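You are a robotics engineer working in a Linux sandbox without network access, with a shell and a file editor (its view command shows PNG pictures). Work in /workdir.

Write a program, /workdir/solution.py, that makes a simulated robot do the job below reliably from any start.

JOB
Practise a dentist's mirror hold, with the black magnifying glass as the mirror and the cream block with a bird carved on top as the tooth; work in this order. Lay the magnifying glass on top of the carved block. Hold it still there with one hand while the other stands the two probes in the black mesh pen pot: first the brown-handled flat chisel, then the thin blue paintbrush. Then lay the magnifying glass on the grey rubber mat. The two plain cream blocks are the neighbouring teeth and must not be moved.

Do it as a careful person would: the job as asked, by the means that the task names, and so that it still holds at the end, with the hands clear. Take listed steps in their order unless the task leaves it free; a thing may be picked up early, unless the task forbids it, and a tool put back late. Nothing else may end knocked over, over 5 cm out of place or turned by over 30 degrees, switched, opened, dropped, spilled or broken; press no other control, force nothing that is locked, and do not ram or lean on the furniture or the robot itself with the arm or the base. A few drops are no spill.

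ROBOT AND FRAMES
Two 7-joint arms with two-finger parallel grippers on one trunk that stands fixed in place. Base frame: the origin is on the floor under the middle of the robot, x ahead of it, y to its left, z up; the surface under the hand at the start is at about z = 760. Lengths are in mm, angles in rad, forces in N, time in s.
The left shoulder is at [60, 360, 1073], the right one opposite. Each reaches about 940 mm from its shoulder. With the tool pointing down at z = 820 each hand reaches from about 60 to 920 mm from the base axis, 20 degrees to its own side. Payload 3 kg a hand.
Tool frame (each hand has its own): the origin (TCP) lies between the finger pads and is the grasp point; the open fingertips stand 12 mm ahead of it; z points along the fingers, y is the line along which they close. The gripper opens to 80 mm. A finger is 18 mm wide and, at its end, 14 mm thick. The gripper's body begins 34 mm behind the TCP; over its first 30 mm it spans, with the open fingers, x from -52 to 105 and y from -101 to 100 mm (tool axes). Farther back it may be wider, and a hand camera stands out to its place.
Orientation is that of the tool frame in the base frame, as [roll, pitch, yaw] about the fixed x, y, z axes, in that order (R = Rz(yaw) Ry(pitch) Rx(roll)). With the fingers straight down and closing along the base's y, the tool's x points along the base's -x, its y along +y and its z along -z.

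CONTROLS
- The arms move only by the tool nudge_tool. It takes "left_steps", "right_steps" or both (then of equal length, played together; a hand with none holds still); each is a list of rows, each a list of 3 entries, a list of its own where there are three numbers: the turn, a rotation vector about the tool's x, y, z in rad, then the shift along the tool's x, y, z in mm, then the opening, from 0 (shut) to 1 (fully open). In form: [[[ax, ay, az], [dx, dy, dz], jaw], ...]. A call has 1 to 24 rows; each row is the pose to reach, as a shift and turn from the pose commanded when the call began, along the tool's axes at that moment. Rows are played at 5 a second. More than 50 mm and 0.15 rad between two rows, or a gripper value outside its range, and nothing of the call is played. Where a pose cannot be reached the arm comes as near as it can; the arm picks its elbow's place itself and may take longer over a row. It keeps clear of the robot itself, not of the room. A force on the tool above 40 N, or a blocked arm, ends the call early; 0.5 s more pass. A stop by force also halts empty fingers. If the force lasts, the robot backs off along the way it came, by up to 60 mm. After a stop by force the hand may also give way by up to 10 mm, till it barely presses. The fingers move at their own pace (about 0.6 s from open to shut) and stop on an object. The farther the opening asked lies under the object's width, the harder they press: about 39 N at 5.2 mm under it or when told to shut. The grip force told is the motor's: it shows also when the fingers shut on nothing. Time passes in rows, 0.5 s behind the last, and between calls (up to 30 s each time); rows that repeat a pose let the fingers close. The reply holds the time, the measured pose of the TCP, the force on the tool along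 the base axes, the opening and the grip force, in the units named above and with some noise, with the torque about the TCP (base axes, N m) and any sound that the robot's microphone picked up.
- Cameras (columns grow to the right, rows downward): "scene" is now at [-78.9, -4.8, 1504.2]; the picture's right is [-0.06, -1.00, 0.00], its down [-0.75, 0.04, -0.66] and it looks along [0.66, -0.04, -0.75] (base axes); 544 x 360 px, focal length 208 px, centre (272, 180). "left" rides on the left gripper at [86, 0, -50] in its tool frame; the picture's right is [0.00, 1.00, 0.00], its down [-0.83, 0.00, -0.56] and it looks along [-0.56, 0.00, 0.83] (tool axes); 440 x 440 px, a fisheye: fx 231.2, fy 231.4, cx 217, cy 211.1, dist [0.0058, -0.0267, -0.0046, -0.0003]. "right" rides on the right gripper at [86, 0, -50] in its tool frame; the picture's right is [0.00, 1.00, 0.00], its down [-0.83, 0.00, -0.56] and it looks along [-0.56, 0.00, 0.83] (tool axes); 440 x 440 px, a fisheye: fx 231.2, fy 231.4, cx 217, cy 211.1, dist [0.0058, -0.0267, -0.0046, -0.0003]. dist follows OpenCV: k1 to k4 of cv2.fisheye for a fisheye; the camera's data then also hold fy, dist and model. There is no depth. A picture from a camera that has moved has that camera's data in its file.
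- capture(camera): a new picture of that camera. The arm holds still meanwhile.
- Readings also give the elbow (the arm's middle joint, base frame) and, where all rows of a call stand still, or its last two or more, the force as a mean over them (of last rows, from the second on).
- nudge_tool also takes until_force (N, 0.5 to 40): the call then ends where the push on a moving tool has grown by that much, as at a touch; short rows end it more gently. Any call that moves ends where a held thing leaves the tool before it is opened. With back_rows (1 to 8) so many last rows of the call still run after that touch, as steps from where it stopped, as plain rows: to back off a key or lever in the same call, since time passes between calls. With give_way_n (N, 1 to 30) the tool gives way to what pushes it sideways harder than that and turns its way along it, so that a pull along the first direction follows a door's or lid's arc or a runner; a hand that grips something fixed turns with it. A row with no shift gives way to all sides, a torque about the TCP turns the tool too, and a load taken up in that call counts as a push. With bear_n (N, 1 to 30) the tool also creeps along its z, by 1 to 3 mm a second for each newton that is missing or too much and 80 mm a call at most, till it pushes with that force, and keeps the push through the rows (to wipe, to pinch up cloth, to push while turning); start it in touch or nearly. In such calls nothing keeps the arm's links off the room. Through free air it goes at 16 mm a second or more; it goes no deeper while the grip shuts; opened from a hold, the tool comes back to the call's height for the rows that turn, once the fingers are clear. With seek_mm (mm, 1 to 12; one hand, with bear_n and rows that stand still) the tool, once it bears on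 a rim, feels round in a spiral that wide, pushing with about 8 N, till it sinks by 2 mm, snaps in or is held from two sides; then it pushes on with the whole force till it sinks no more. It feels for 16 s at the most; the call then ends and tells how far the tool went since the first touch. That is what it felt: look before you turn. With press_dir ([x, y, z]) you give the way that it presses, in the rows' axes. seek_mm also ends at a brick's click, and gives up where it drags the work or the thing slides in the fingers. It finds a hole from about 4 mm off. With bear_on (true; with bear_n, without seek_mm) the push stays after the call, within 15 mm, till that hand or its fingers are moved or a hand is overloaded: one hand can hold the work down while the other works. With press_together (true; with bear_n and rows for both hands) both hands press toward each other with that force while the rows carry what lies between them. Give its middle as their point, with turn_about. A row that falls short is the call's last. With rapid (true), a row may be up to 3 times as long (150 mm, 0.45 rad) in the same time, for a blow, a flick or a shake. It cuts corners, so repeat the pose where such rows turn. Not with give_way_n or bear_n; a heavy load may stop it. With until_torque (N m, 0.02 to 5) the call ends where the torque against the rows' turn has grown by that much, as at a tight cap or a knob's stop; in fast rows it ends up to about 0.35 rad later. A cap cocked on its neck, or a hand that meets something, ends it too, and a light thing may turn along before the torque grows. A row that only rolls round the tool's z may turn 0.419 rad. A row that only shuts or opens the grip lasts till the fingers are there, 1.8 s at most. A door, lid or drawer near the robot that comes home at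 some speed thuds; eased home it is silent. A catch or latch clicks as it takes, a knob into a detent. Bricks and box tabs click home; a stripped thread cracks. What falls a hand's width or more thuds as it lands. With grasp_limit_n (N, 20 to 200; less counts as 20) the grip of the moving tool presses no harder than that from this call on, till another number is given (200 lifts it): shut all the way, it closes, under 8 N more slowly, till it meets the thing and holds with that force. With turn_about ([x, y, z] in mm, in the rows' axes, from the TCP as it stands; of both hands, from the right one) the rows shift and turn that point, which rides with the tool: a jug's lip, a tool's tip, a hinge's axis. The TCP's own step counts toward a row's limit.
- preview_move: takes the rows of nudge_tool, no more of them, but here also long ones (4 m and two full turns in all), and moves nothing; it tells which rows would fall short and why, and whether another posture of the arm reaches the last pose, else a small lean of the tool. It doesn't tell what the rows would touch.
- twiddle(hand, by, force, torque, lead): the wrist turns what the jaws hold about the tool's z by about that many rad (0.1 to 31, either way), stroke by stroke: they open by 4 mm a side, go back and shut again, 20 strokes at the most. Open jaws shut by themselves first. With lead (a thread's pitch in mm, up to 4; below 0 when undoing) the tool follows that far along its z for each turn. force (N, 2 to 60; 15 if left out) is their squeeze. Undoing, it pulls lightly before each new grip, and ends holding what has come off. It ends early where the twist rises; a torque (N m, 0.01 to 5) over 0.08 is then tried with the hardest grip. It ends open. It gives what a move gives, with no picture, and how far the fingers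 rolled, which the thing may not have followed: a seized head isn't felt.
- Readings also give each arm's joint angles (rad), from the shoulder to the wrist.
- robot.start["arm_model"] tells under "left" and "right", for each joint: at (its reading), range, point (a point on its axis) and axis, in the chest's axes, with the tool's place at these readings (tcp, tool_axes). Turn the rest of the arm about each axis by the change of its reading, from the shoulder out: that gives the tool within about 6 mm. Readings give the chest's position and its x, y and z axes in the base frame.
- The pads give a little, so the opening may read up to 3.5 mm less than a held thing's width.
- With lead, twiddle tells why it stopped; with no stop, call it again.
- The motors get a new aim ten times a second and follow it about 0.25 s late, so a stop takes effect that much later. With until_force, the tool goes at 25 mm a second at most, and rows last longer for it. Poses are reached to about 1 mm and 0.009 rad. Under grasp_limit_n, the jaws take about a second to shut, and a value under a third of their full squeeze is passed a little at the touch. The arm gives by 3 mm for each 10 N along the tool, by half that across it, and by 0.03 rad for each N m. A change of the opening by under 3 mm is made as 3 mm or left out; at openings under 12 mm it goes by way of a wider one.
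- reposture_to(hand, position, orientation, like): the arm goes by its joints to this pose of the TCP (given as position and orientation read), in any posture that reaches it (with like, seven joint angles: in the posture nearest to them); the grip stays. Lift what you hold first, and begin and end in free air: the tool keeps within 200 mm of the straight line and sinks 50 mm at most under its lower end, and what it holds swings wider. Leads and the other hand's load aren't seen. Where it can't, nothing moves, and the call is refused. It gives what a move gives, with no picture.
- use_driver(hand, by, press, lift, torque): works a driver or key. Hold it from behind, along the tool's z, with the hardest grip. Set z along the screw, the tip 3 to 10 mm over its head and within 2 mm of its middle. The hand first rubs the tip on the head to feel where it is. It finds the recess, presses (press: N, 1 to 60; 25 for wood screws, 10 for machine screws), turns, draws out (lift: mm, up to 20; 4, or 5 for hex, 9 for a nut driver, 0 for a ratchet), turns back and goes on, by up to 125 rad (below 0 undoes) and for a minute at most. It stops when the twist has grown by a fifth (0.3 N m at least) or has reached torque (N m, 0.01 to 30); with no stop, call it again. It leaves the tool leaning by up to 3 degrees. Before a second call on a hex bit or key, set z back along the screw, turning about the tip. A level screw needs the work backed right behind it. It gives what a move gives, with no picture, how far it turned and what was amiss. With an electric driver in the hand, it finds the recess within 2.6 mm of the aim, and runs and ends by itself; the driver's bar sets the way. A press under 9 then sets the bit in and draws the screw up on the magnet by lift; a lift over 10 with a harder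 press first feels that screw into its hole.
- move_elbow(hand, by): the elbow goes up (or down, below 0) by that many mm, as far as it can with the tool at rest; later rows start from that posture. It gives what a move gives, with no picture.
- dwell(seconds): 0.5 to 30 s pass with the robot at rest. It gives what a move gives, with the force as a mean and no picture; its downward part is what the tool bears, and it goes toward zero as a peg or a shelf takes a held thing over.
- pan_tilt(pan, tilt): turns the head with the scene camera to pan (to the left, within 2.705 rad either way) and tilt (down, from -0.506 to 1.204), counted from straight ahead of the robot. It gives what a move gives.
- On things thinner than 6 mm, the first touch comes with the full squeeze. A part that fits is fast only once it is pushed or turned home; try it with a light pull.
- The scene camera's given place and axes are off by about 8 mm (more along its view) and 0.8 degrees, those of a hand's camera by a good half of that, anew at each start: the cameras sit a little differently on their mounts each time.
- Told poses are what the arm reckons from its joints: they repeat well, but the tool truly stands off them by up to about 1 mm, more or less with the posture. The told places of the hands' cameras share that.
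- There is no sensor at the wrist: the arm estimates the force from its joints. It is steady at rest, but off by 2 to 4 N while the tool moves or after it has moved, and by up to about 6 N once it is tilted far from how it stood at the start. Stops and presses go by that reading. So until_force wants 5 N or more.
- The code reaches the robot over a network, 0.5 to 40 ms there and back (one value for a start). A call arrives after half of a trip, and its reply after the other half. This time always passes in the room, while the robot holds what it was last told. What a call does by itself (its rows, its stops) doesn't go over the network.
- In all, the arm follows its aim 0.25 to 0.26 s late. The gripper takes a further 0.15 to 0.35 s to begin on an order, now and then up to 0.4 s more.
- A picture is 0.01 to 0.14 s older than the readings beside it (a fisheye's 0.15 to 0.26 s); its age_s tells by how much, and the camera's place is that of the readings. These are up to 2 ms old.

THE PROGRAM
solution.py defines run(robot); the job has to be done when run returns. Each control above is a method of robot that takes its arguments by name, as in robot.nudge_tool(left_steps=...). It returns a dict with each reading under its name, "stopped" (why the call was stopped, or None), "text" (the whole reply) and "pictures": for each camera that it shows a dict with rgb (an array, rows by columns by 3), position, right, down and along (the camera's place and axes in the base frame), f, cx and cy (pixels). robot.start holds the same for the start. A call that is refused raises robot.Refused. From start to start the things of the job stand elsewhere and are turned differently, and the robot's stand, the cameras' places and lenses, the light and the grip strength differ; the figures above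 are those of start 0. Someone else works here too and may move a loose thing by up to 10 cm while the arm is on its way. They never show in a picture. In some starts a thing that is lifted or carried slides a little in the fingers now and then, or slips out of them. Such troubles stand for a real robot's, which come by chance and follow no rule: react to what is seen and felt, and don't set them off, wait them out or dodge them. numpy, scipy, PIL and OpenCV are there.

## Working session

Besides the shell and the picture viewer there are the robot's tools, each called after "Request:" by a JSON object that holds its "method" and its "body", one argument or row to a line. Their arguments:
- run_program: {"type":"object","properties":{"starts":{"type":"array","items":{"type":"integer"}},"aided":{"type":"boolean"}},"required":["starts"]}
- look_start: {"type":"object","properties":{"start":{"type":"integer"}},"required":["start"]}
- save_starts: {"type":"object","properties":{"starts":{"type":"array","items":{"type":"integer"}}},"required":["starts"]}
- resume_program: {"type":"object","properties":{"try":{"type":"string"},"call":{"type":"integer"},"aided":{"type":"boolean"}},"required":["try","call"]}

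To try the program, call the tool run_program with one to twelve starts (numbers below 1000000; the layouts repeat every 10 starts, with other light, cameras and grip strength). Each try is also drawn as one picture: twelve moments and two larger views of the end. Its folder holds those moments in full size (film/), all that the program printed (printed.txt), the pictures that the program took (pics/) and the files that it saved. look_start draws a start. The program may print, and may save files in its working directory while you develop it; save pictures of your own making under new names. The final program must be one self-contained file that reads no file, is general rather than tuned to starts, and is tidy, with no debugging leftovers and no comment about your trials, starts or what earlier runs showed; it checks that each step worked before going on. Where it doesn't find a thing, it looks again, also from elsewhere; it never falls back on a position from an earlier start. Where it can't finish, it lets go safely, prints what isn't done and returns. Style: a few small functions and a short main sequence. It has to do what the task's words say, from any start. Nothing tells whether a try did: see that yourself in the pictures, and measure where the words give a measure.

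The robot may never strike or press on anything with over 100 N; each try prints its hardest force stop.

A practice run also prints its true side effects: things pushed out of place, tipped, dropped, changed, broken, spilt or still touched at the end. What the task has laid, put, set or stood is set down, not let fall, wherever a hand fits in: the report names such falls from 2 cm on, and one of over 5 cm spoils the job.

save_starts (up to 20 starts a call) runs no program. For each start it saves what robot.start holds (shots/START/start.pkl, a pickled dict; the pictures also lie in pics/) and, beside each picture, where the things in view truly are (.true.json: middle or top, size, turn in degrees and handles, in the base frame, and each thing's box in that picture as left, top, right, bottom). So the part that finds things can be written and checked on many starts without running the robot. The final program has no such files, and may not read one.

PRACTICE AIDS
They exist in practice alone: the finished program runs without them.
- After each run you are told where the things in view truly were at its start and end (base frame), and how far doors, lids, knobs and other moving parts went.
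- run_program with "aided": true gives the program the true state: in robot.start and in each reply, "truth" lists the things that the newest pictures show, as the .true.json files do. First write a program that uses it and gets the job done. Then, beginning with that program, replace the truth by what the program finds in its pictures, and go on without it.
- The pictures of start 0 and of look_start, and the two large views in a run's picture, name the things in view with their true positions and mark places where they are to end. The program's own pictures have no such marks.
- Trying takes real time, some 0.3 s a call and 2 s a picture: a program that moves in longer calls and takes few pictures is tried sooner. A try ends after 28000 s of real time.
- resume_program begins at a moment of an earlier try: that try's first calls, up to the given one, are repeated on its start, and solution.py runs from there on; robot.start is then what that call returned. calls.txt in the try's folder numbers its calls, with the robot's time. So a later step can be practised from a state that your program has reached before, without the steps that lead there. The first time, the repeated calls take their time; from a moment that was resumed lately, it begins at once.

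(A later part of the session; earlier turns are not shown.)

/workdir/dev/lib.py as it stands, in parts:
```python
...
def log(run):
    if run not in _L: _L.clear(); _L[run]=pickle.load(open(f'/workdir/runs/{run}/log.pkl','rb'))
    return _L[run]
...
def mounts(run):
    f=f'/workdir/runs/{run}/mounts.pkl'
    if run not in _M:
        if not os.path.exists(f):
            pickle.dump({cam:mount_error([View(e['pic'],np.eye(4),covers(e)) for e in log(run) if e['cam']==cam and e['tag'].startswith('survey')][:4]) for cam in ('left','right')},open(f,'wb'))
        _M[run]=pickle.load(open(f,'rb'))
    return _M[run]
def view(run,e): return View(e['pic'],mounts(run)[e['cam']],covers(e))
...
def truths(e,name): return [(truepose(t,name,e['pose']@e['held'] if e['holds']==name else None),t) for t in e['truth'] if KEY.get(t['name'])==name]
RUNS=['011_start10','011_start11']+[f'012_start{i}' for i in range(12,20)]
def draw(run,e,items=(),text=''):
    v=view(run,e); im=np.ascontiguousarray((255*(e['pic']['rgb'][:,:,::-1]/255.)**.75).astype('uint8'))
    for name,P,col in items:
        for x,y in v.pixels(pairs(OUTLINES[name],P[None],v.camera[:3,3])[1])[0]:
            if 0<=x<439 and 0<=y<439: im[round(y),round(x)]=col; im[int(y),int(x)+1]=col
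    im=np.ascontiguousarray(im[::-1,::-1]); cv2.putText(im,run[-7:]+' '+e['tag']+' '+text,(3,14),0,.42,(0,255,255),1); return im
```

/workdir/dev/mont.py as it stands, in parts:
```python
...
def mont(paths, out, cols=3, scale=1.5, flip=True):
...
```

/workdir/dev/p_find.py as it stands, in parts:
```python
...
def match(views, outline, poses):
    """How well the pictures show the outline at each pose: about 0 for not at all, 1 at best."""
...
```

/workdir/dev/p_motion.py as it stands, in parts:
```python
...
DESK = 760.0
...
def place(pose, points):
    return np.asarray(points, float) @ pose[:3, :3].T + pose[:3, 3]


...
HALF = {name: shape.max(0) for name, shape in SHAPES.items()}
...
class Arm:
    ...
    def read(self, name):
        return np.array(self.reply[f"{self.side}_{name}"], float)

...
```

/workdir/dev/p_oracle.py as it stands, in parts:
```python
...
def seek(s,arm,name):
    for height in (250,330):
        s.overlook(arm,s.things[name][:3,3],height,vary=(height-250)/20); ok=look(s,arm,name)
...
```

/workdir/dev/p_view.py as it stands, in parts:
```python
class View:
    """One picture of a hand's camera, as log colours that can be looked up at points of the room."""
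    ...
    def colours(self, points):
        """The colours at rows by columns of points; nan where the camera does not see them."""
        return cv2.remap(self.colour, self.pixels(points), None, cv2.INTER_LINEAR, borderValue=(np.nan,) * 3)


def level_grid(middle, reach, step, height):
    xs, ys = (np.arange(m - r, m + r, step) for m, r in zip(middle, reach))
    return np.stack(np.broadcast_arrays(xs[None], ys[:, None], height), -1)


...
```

```bash
cd /workdir && cat dev/lib.py dev/ev1.py; nproc; free -g
```

```text
import sys,pickle,re,time,glob,os
for f in ('p_motion','p_view','p_find','p_job'): exec(open(f'/workdir/dev/{f}.py').read())
sys.path.insert(0,'/workdir/dev'); from mont import mont
KEY={'magnifying glass':'glass','carved bird block':'tooth','flat chisel':'chisel','pen pot':'pot','art brush':'brush','rubber carving mat':'mat','plain basswood block':'block'}
_L={}
def log(run):
    if run not in _L: _L.clear(); _L[run]=pickle.load(open(f'/workdir/runs/{run}/log.pkl','rb'))
    return _L[run]
def covers(e):
    return [place(e['pose'],p) for p in [*fingers(e['width'])] + [box((-20, 20), (y, y + 26), (-70, -39)) for y in range(-104, 104, 26)]]
_M={}
def mounts(run):
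    f=f'/workdir/runs/{run}/mounts.pkl'
    if run not in _M:
        if not os.path.exists(f):
            pickle.dump({cam:mount_error([View(e['pic'],np.eye(4),covers(e)) for e in log(run) if e['cam']==cam and e['tag'].startswith('survey')][:4]) for cam in ('left','right')},open(f,'wb'))
        _M[run]=pickle.load(open(f,'rb'))
    return _M[run]
def view(run,e): return View(e['pic'],mounts(run)[e['cam']],covers(e))
def truepose(t,name,near=None):
    H=t['foot_top_z'][1]-t['foot_top_z'][0]; L,_,d=t['size']; dip=0
    if name=='glass': dip=min(t['tilt'],180-t['tilt'])
    elif name in('chisel','brush') and H>d+2.5:
        a=np.arange(0,80,.5); dip=t['tilt'] if name=='chisel' and abs(L*np.sin(t['tilt']*DEG)+.6*d*np.cos(t['tilt']*DEG)-H)<9 else a[np.argmin(np.abs(L*np.sin(a*DEG)+d*np.cos(a*DEG)*(1-.7*np.sin(a*DEG))-H))]
        if name=='brush' and abs(t['tilt']-dip)<9 and dip>60: dip=t['tilt']
    C=[turned(*t['centre'],t['yaw'],s*dip) for s in (1,-1)]
    if near is None or dip>45: return C[name=='brush']
    return min(C,key=lambda c:np.abs(c[:3,0]-near[:3,0]).sum())
def truths(e,name): return [(truepose(t,name,e['pose']@e['held'] if e['holds']==name else None),t) for t in e['truth'] if KEY.get(t['name'])==name]
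RUNS=['011_start10','011_start11']+[f'012_start{i}' for i in range(12,20)]
def draw(run,e,items=(),text=''):
    v=view(run,e); im=np.ascontiguousarray((255*(e['pic']['rgb'][:,:,::-1]/255.)**.75).astype('uint8'))
    for name,P,col in items:
        for x,y in v.pixels(pairs(OUTLINES[name],P[None],v.camera[:3,3])[1])[0]:
            if 0<=x<439 and 0<=y<439: im[round(y),round(x)]=col; im[int(y),int(x)+1]=col
    im=np.ascontiguousarray(im[::-1,::-1]); cv2.putText(im,run[-7:]+' '+e['tag']+' '+text,(3,14),0,.42,(0,255,255),1); return im
exec(open('/workdir/dev/lib.py').read())
HZ=dict(glass=9,chisel=10.5,brush=4.5,pot=49,mat=1.5,block=31)
TURNS=dict(glass=range(0,360,5),chisel=range(0,360,5),brush=range(0,360,3),pot=[0],mat=range(0,90,5),block=range(0,90,6))
def err(name,P,Ts):
    out=[]
    for T in Ts:
        a=yaw_of(P)-yaw_of(T); per=dict(pot=1e-6,mat=90,block=90).get(name,360)
        out.append((np.linalg.norm((P-T)[:2,3]),abs((a+per/2)%per-per/2)))
    return min(out)
def cases(name,O,pat='survey|take|seek|put|carry',runs=RUNS,steep=.55):
    for r in runs:
        for i,e in enumerate(log(r)):
            if not re.match(pat,e['tag']) or name==e['holds']: continue
            tr=truths(e,name)+(truths(e,'tooth') if name=='block' else [])
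            for T,t in tr[-1:]:
                eye=e['pic']['position']; d=eye-T[:3,3]
                if abs(T[2,0])>.05 or t['foot_top_z'][0]>761.5 or t['foot_top_z'][1]>DESK+2*HZ[name]+8 or d[2]/np.linalg.norm(d)<steep: continue
                v=view(r,e)
                if np.isfinite(v.colours(pairs(O,T[None],eye)[0])[...,0]).mean()<.7: continue
                yield r,i,e,v,T,[x[0] for x in tr],np.linalg.norm(d)
def ev(name,O,verbose=True,**kw):
    res=[];ims=[]
    for r,i,e,v,T,Ts,d in cases(name,O,**kw):
        S=np.array([turned(T[0,3]+31,T[1,3]-17,DESK+HZ[name],a) for a in TURNS[name]])
        C=[refine([v],O,p) for p in scan(v,O,S,180,5)]
        good=[(s,*err(name,p,Ts)) for s,p in C if err(name,p,Ts)[0]<12 and err(name,p,Ts)[1]<12]
        bad=max([(s,p) for s,p in C if err(name,p,Ts)[0]>45 or err(name,p,Ts)[1]>25]+[(0,T)],key=lambda x:x[0])
        ts,tp=refine([v],O,T)
        res.append((r,i,e['tag'],d,ts,*(max(good) if good else (0,np.nan,np.nan)),bad[0],tp,bad[1]))
    a=np.array([x[3:9] for x in res])
    print(name,len(a),'true p0/5/25/50',np.percentile(a[:,1],[0,5,25,50]).round(2),'false p50/90/max',np.percentile(a[:,5],[50,90,100]).round(2),'wrong',(a[:,5]>a[:,2]).sum(),'notfound',(a[:,2]==0).sum(),'margin p5/25',np.percentile(a[:,1]-a[:,5],[5,25]).round(2),'err',np.nanpercentile(a[:,3],[50,95]).round(1),np.nanpercentile(a[:,4],[50,95]).round(1),flush=True)
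    if verbose:
        W=sorted(res,key=lambda x:x[5]-x[8])[:4]+sorted(res,key=lambda x:-x[8])[:2]+sorted(res,key=lambda x:x[4])[:2]
        mont([draw(x[0],log(x[0])[x[1]],[(name,x[9],(0,255,0)),(name,x[10],(0,0,255))],f'{x[4]:.2f} {x[5]:.2f} bad {x[8]:.2f}') for x in W],f'v/ev_{name}.png',4,1,flip=False)
    return res
if __name__=='__main__':
    for n in sys.argv[1:]: ev(n,OUTLINES[n])
2
               total        used        free      shared  buff/cache   available
Mem:               3           0           3           0           0           3
Swap:              0           0           0
```

View /workdir/start0/pics/000_scene.png

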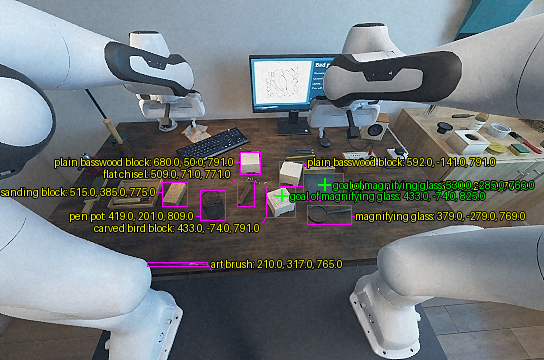

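```bash
cd /workdir && cat dev/mont.py && cat > /tmp/a.py <<'E'
exec(open('/workdir/dev/lib.py').read())
r='012_start14'
L=log(r)
print([ (i,e['cam'][0],e['tag']) for i,e in enumerate(L)])
print(L[0]['truth'][0]); print({k:v for k,v in L[0]['pic'].items() if k!='rgb'})
mont([draw(r,e) for e in L[:8]],'v/a.png',4,1,flip=False)
E
python /tmp/a.py
```

```text
import sys, cv2, numpy as np
def mont(paths, out, cols=3, scale=1.5, flip=True):
    ims=[]
    for p in paths:
        im=cv2.imread(p) if isinstance(p,str) else p
        if flip and im.shape[0]==440 and im.shape[1]==440: im=im[::-1,::-1]
        im=cv2.resize(im,None,fx=scale,fy=scale,interpolation=cv2.INTER_CUBIC)
        if isinstance(p,str): cv2.putText(im,p.split('/')[-1],(5,20),0,.6,(0,255,255),1)
        ims.append(im)
    H=max(i.shape[0] for i in ims);W=max(i.shape[1] for i in ims)
    rows=(len(ims)+cols-1)//cols
    M=np.zeros((rows*H,cols*W,3),np.uint8)
    for k,i in enumerate(ims): M[k//cols*H:k//cols*H+i.shape[0],k%cols*W:k%cols*W+i.shape[1]]=i
    cv2.imwrite(out,M)
if __name__=='__main__':
    mont(sys.argv[4:],sys.argv[1],int(sys.argv[2]),float(sys.argv[3]))
[(0, 'l', 'survey:None::'), (1, 'l', 'survey:None::'), (2, 'l', 'survey:None::'), (3, 'l', 'survey:None::'), (4, 'r', 'survey:None::'), (5, 'r', 'survey:None::'), (6, 'r', 'survey:None::'), (7, 'r', 'survey:None::'), (8, 'r', 'take:glass::40'), (9, 'r', 'take:glass::6'), (10, 'r', 'take:glass::0'), (11, 'r', 'carry:glass:tooth:'), (12, 'r', 'put:glass:tooth:30'), (13, 'r', 'put:glass:tooth:8'), (14, 'r', 'put:glass:tooth:-5'), (15, 'r', 'seek:glass::250'), (16, 'r', 'seek:glass::330'), (17, 'r', 'take:glass::40'), (18, 'r', 'take:glass::6'), (19, 'r', 'take:glass::0'), (20, 'l', 'take:chisel::40'), (21, 'l', 'take:chisel::6'), (22, 'l', 'take:chisel::0'),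 (23, 'l', 'carry:chisel:pot:'), (24, 'l', 'put:chisel:pot:110'), (25, 'l', 'put:chisel:pot:60'), (26, 'l', 'put:chisel:pot:10'), (27, 'l', 'put:chisel:pot:-6'), (28, 'l', 'seek:chisel::250'), (29, 'l', 'seek:chisel::330'), (30, 'l', 'take:brush::40'), (31, 'l', 'take:brush::6'), (32, 'l', 'take:brush::0'), (33, 'l', 'carry:brush:pot:'), (34, 'l', 'put:brush:pot:110'), (35, 'l', 'put:brush:pot:60'), (36, 'l', 'put:brush:pot:10'), (37, 'l', 'put:brush:pot:-6'), (38, 'l', 'seek:brush::250'), (39, 'l', 'seek:brush::330'), (40, 'r', 'take:glass::40'), (41, 'r', 'take:glass::6'), (42, 'r', 'take:glass::0'), (43, 'r', 'carry:glass:mat:'), (44, 'r', 'put:glass:mat:30'), (45, 'r', 'put:glass:mat:8'), (46, 'r', 'put:glass:mat:-5'), (47, 'r', 'seek:glass::250'), (48, 'r', 'seek:glass::330')]
{'name': 'magnifying glass', 'centre': [420.0, -435.0, 769.0], 'size': [190.0, 83.0, 18.0], 'yaw': 112.0, 'tilt': 0, 'foot_top_z': [760.0, 778.0], 'handles': [[438.0, -479.0, 769.0]]}
{'position': array([ 396. ,  237.6, 1135.8]), 'right': array([0.8925, 0.4512, 0.0009]), 'down': array([ 0.4146, -0.8211,  0.3922]), 'along': array([ 0.1776, -0.3497, -0.9198]), 'f': 231.2, 'cx': 217.0, 'cy': 211.1, 'fy': 231.4, 'dist': array([ 0.0058, -0.0267, -0.0046, -0.0003]), 'model': 'fisheye', 'age_s': 0.214}
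```

View /workdir/v/a.png

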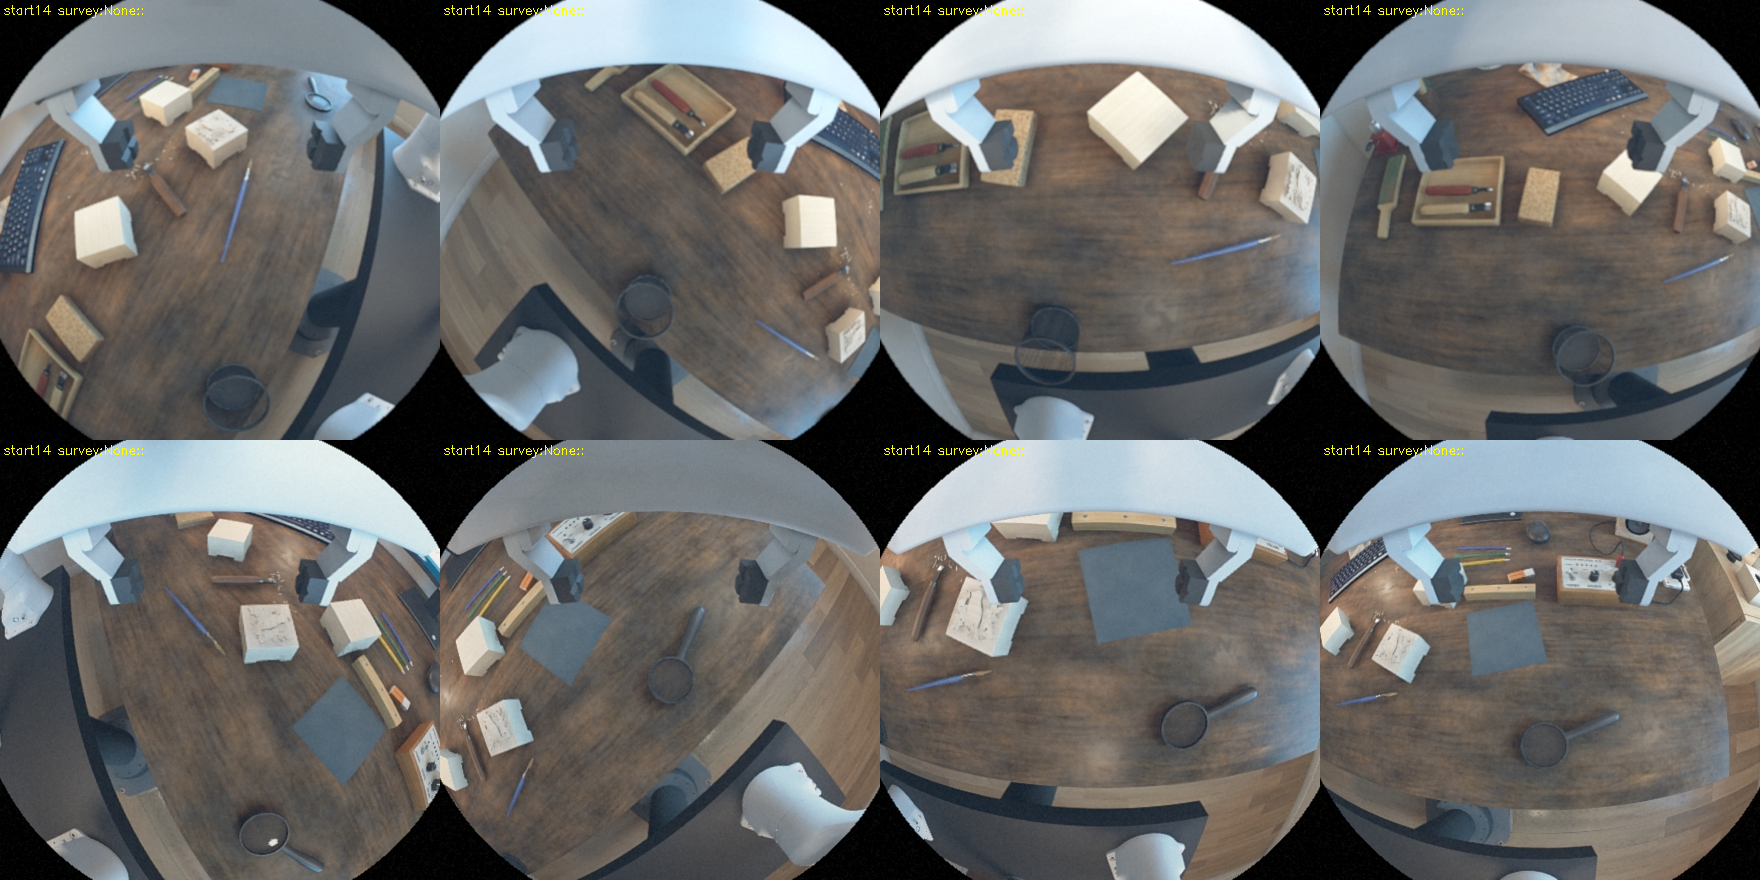

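```bash
cd /workdir && cat > /tmp/a.py <<'E'
exec(open('/workdir/dev/lib.py').read())
r='012_start14'
L=log(r)
mont([draw(r,L[i]) for i in (9,11,13,15,18,44,47,21,23,24,27,28,31,33,34,38)],'v/a.png',4,1,flip=False)
E
python /tmp/a.py
```

```text
(no output)
```

View /workdir/v/a.png

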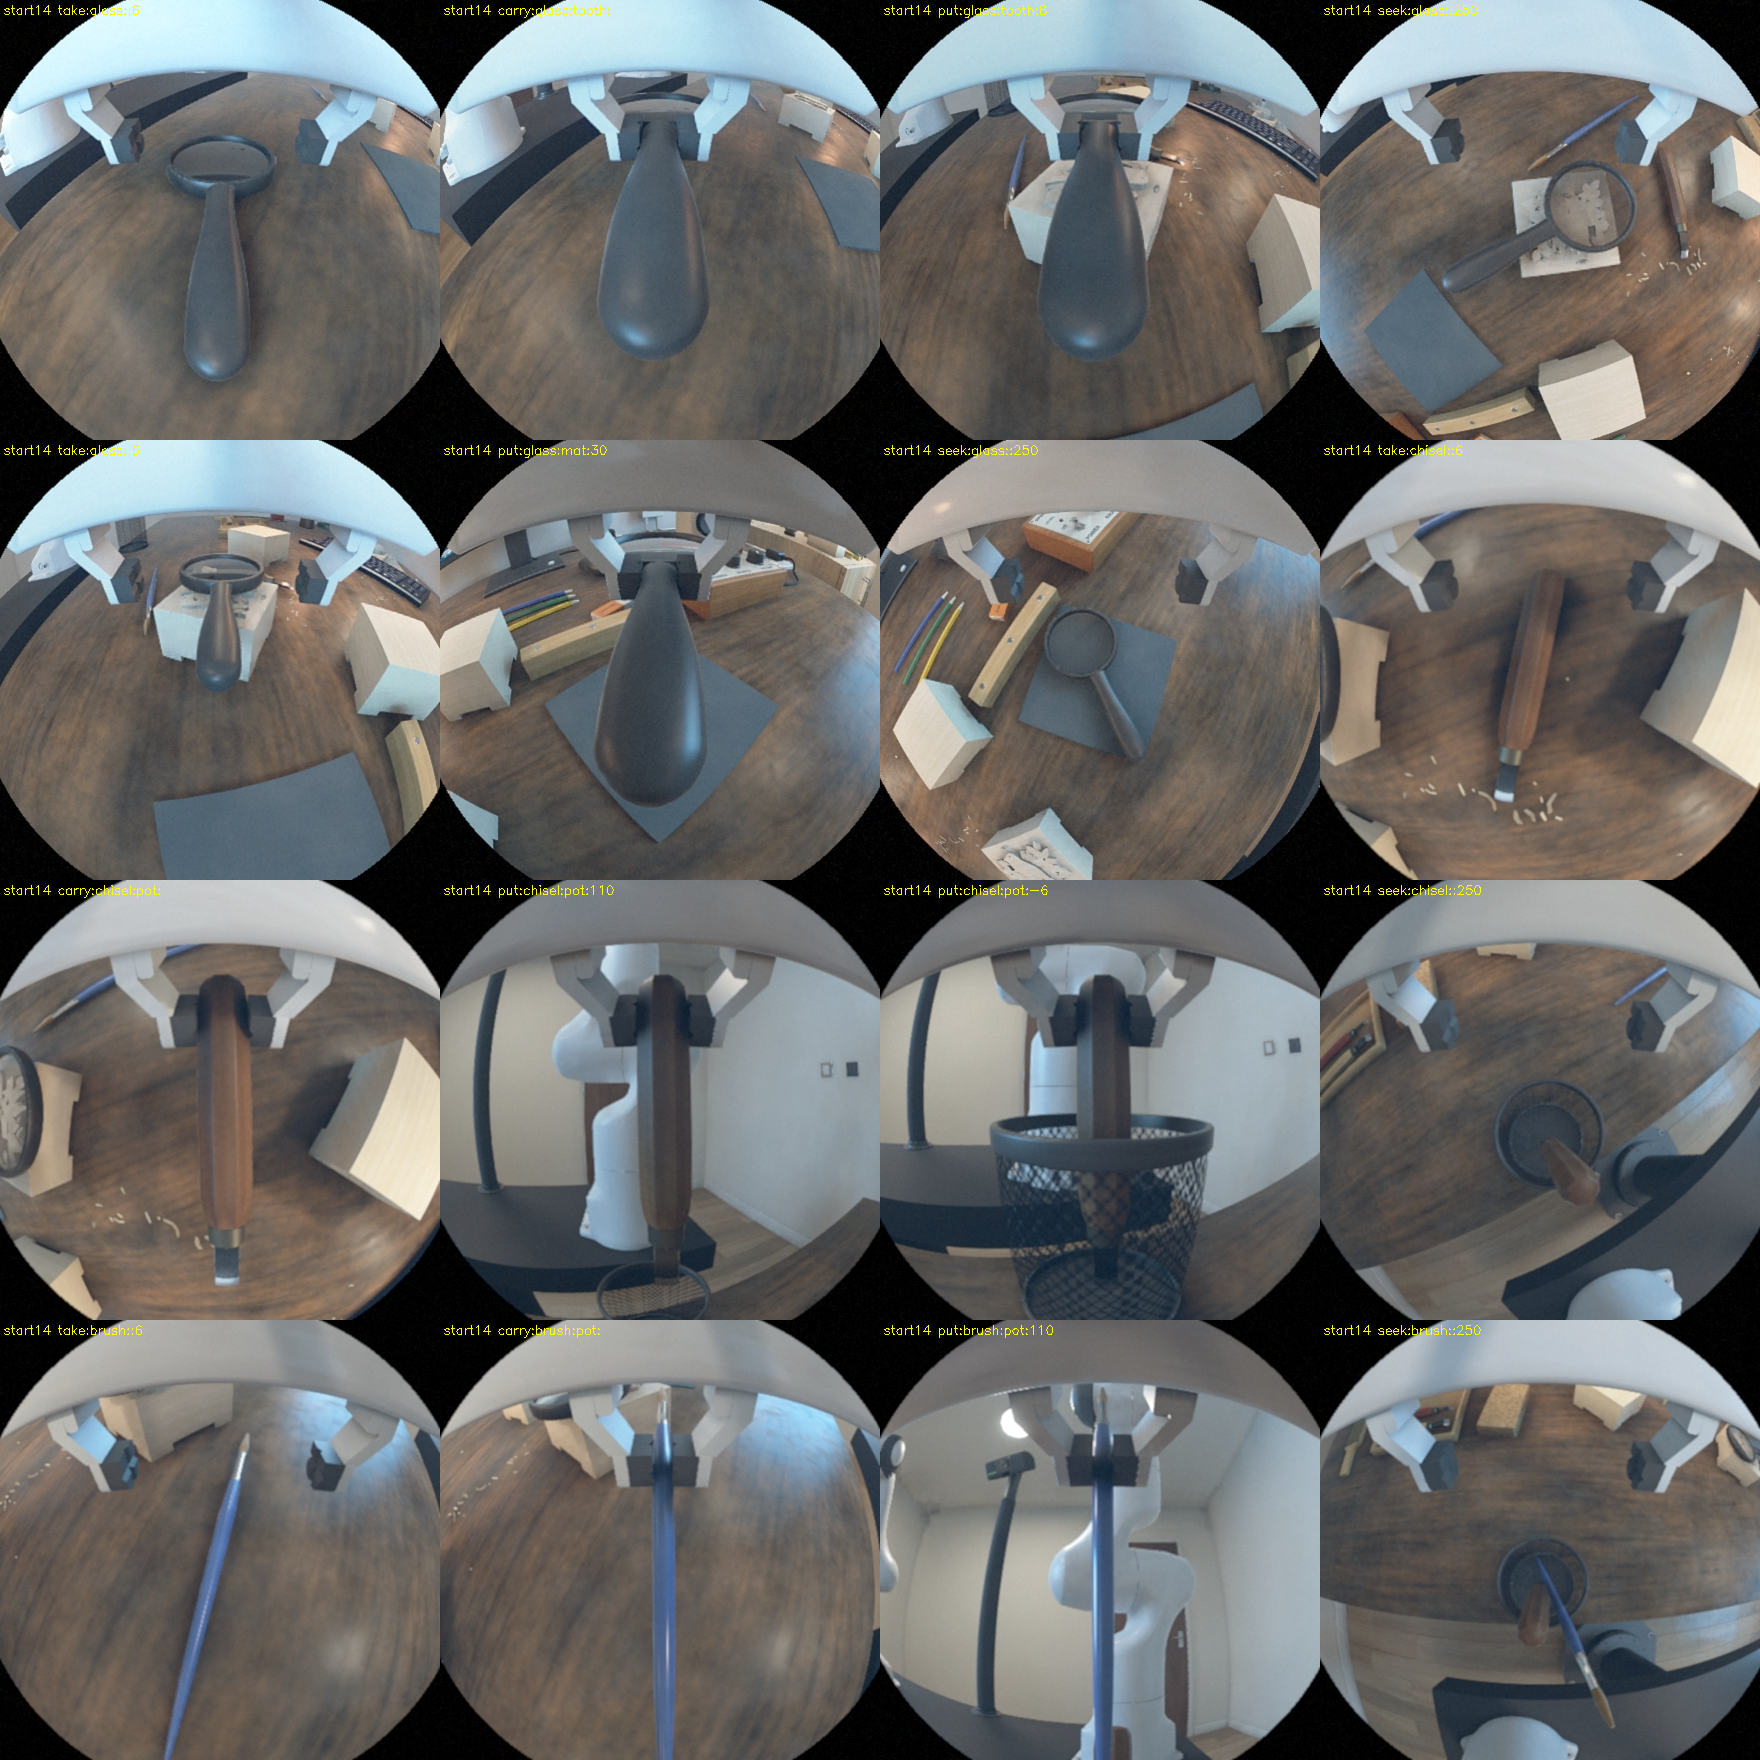

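```bash
cd /workdir && cat > /tmp/a.py <<'E'
exec(open('/workdir/dev/lib.py').read())
OPP=np.array([[1/3,1/3,1/3],[-1,0,1],[.5,-1,.5]])
P={'glass':{'handle':[[x,0,4] for x in range(-80,-20,8)]},'chisel':{'handle':[[x,0,4] for x in range(-35,25,8)],'ferrule':[[38,0,2]],'blade':[[52,0,0],[58,0,0]],'bevel':[[71,0,0]]},
'brush':{'handle':[[x,0,1] for x in range(-60,25,8)],'ferrule':[[x,0,1] for x in (66,72,78)],'hair':[[92,0,0],[97,0,0]]},'mat':{'top':[[x,y,1] for x in(-60,0,60) for y in (-60,60)]},
'block':{'top':[[x,y,31] for x in(-30,0,30) for y in (-30,30)]},'tooth':{'top':[[x,y,31] for x in(-35,0,35) for y in (-35,35)]},'pot':{'floor':[[x,y,-47] for x in(-15,0,15) for y in (-15,15)]}}
D={}
for r in RUNS:
    row=[]
    for e in log(r):
        v=view(r,e); g=v.colours(level_grid(v.camera[:2,3]+[60,0],(200,200),8,DESK)).reshape(-1,3); desk=np.nanmedian(g,0) if np.isfinite(g).sum()>900 else np.full(3,np.nan)
        D.setdefault('desk',[]).append(np.r_[OPP@desk,OPP@desk,0])
        if e['tag'].startswith('survey'): row.append((OPP@desk).round(2))
        for n in P:
            for T,t in truths(e,n):
                d=np.linalg.norm(v.camera[:3,3]-T[:3,3])
                if d>420: continue
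                for part,pts in P[n].items():
                    c=v.colours(place(T,pts)[None])[0]
                    if np.isfinite(c).mean()>.7: D.setdefault(n+' '+part,[]).append(np.r_[OPP@np.nanmedian(c,0),OPP@(np.nanmedian(c,0)-desk),d])
    row=np.array(row); print(r,'L',row[:4,0],row[:4,1:].mean(0).round(2),'R',row[4:,0],row[4:,1:].mean(0).round(2))
for k,a in D.items():
    a=np.array(a); q=np.nanpercentile(a[:,:6],[8,50,92],axis=0).T.round(2); print(f'{k:15}',len(a),'abs',*q[:3],' rel',*q[3:])
E
python /tmp/a.py 2>&1 | grep -v Warn
```

```text
011_start10 L [4.34 4.34 4.45 4.25] [-0.21  0.03] R [4.48 4.48 4.53 4.44] [-0.02 -0.02]
011_start11 L [4.37 4.13 4.38 4.2 ] [-0.11  0.02] R [4.42 4.34 4.4  4.36] [-0.09 -0.02]
012_start12 L [4.49 4.31 4.46 4.35] [-0.18  0.02] R [4.39 4.36 4.49 4.4 ] [-0.02 -0.04]
012_start13 L [4.26 4.23 4.36 4.27] [-0.14  0.04] R [4.62 4.62 4.53 4.54] [-0.3   0.02]
012_start14 L [4.31 4.27 4.43 4.25] [-0.18  0.  ] R [4.28 4.33 4.4  4.36] [-0.14 -0.02]
012_start15 L [4.2  4.05 4.22 4.14] [-0.12  0.03] R [4.29 4.26 4.3  4.32] [-0.02 -0.02]
012_start16 L [4.35 4.29 4.32 4.12] [-0.16  0.02] R [4.34 4.34 4.35 4.42] [-0.05 -0.01]
012_start17 L [4.46 4.39 4.37 4.37] [-0.27  0.02] R [4.41 4.34 4.48 4.38] [-0.06 -0.04]
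012_start18 L [4.39 4.26 4.41 4.28] [-0.15  0.01] R [4.2  4.25 4.29 4.26] [-0.04 -0.02]
012_start19 L [4.47 4.31 4.52 4.33] [-0.22  0.01] R [4.3  4.33 4.33 4.29] [-0.   -0.03]
desk            507 abs [4.19 4.36 4.51] [-0.28 -0.08  0.09] [-0.04  0.01  0.04]  rel [4.19 4.36 4.51] [-0.28 -0.08  0.09] [-0.04  0.01  0.04]
chisel handle   192 abs [3.79 4.18 4.54] [-0.4  -0.02  0.29] [0.01 0.06 0.09]  rel [-0.36 -0.08  0.14] [-0.13 -0.01  0.28] [0.01 0.04 0.07]
chisel ferrule  194 abs [3.75 4.22 4.53] [-0.14  0.02  0.32] [-0.04 -0.    0.07]  rel [-0.38 -0.07  0.16] [-0.02  0.16  0.34] [-0.06 -0.01  0.05]
chisel blade    186 abs [3.57 4.04 5.03] [-0.22  0.25  0.6 ] [-0.02  0.02  0.06]  rel [-0.58 -0.28  0.7 ] [-0.13  0.37  0.67] [-0.05 -0.01  0.07]
chisel bevel    171 abs [3.6  4.36 5.21] [-0.09  0.15  0.57] [-0.02  0.01  0.05]  rel [-0.53  0.38  0.83] [0.02 0.35 0.62] [-0.04 -0.01  0.03]
brush handle    203 abs [4.05 4.61 4.81] [0.41 0.63 0.8 ] [0.02 0.06 0.09]  rel [-0.18  0.27  0.45] [0.4  0.75 0.96] [0.   0.04 0.09]
brush ferrule   197 abs [4.45 4.78 5.18] [-0.01  0.1   0.26] [-0.03 -0.    0.01]  rel [0.17 0.48 0.84] [0.07 0.24 0.4 ] [-0.05 -0.03  0.02]
brush hair      188 abs [4.17 4.5  4.8 ] [-0.44 -0.27 -0.07] [-0.04 -0.01  0.01]  rel [-0.04  0.2   0.43] [-0.29 -0.14  0.04] [-0.06 -0.04  0.01]
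pot floor       107 abs [3.84 4.05 4.35] [0.07 0.23 0.42] [-0.01  0.01  0.05]  rel [-0.45 -0.2   0.03] [0.16 0.36 0.63] [-0.03 -0.01  0.04]
glass handle    244 abs [4.09 4.29 4.55] [0.04 0.24 0.37] [-0.03 -0.    0.03]  rel [-0.28 -0.1   0.11] [0.1  0.28 0.47] [-0.04  0.01  0.05]
mat top         91 abs [4.29 4.42 4.55] [0.29 0.39 0.47] [-0.05 -0.04 -0.01]  rel [-0.02  0.05  0.13] [0.23 0.43 0.54] [-0.05 -0.02  0.02]
block top       80 abs [5.24 5.35 5.52] [-0.17 -0.09 -0.02] [-0.03 -0.01 -0.  ]  rel [0.83 0.96 1.08] [-0.14 -0.02  0.12] [-0.06 -0.01  0.02]
tooth top       140 abs [4.42 4.8  5.27] [-0.1  -0.01  0.17] [-0.02  0.    0.03]  rel [0.03 0.4  0.86] [-0.08  0.11  0.29] [-0.04  0.01  0.07]
```

```bash
cd /workdir && cat > /tmp/a.py <<'E'
exec(open('/workdir/dev/lib.py').read())
G=level_grid((0,0),(120,45),.25,0.)
acc={}
edge=[]
for r in RUNS:
    for k,e in enumerate(log(r)):
        if k in(0,4):
            v=View(e['pic'],mounts(r)[e['cam']],[]); 
            g=np.stack(np.broadcast_arrays(22.,np.arange(-110,110,.5)[None],np.arange(-50,-20,.25)[:,None]),-1)
            edge.append(v.colours(place(e['pose'],g)).mean(2))
        if not re.match('take.*:40|seek.*250|survey',e['tag']): continue
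        for n in('glass','chisel','brush'):
            for T,t in truths(e,n):
                d=e['pic']['position']-T[:3,3]
                if np.linalg.norm(d)>260 or d[2]/np.linalg.norm(d)<.8 or T[2,3]>772 or abs(T[2,0])>.02: continue
                acc.setdefault(n,[]).append(view(r,e).colours(place(T,G)))
ims=[]
for n,a in acc.items():
    m=np.nanmean(np.array(a),0); print(n,len(a)); im=np.uint8(np.clip((np.nan_to_num(m,nan=4)-3.7)*200,0,255))[:,:,::-1].copy()
    for x in range(-120,120,10): cv2.line(im,((x+120)*4,0),((x+120)*4,8),(0,255,255)); cv2.putText(im,str(x),((x+120)*4-10,20),0,.3,(0,255,255))
    ims.append(im if n=='glass' else np.vstack([im[:24],im[110:250]]))
    gy=np.linalg.norm(np.gradient(np.nan_to_num(m),axis=0)*[1,1,1],axis=2)
    ch=np.linalg.norm(np.gradient(np.nan_to_num(m-m.mean(2,keepdims=True)),axis=0),axis=2)*3+gy
    print([(x,float((np.argmax(ch[184:240,(x+120)*4-4:(x+120)*4+4].mean(1))+4+np.argmax(ch[176:120:-1,(x+120)*4-4:(x+120)*4+4].mean(1))+4)/8)) for x in range(-110,111,10) if abs(x)<HALF[n][0]])
E=np.array(edge); gz=np.abs(np.gradient(E,axis=1))
for y in(-80,-65,-20,0,20,65,80): print(y,np.percentile(-50+np.nan_to_num(gz[:,:,(y+110)*2]).argmax(1)/4,[10,50,90]))
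cv2.imwrite('v/a.png',np.vstack(ims))
E
python /tmp/a.py 2>&1 | grep -v Warn
```

```text
brush 14
[(-110, 2.0), (-100, 2.375), (-90, 2.5), (-80, 2.875), (-70, 3.25), (-60, 3.375), (-50, 3.625), (-40, 3.875), (-30, 4.0), (-20, 4.375), (-10, 4.5), (0, 4.625), (10, 4.75), (20, 5.0), (30, 4.875), (40, 4.625), (50, 4.25), (60, 3.5), (70, 3.125), (80, 2.875), (90, 3.25), (100, 2.875), (110, 2.0)]
chisel 11
[(-70, 7.625), (-60, 8.0), (-50, 7.875), (-40, 11.0), (-30, 7.875), (-20, 7.875), (-10, 11.125), (0, 11.125), (10, 11.375), (20, 11.0), (30, 9.375), (40, 6.625), (50, 5.375), (60, 5.75), (70, 6.625)]
glass 20
[(-90, 10.0), (-80, 8.5), (-70, 11.125), (-60, 11.125), (-50, 10.625), (-40, 10.0), (-30, 8.875), (-20, 7.75), (-10, 7.375), (0, 8.125), (10, 8.625), (20, 14.25), (30, 14.75), (40, 6.25), (50, 8.75), (60, 6.875), (70, 6.25), (80, 10.0), (90, 10.75)]
-80 [-50.    -26.875 -21.15 ]
-65 [-35.525 -26.375 -20.925]
-20 [-35.525 -31.25  -26.275]
0 [-36.1   -30.375 -21.   ]
20 [-37.  -35.  -25.6]
65 [-33.7   -24.375 -20.25 ]
80 [-50.   -26.5  -20.25]
```

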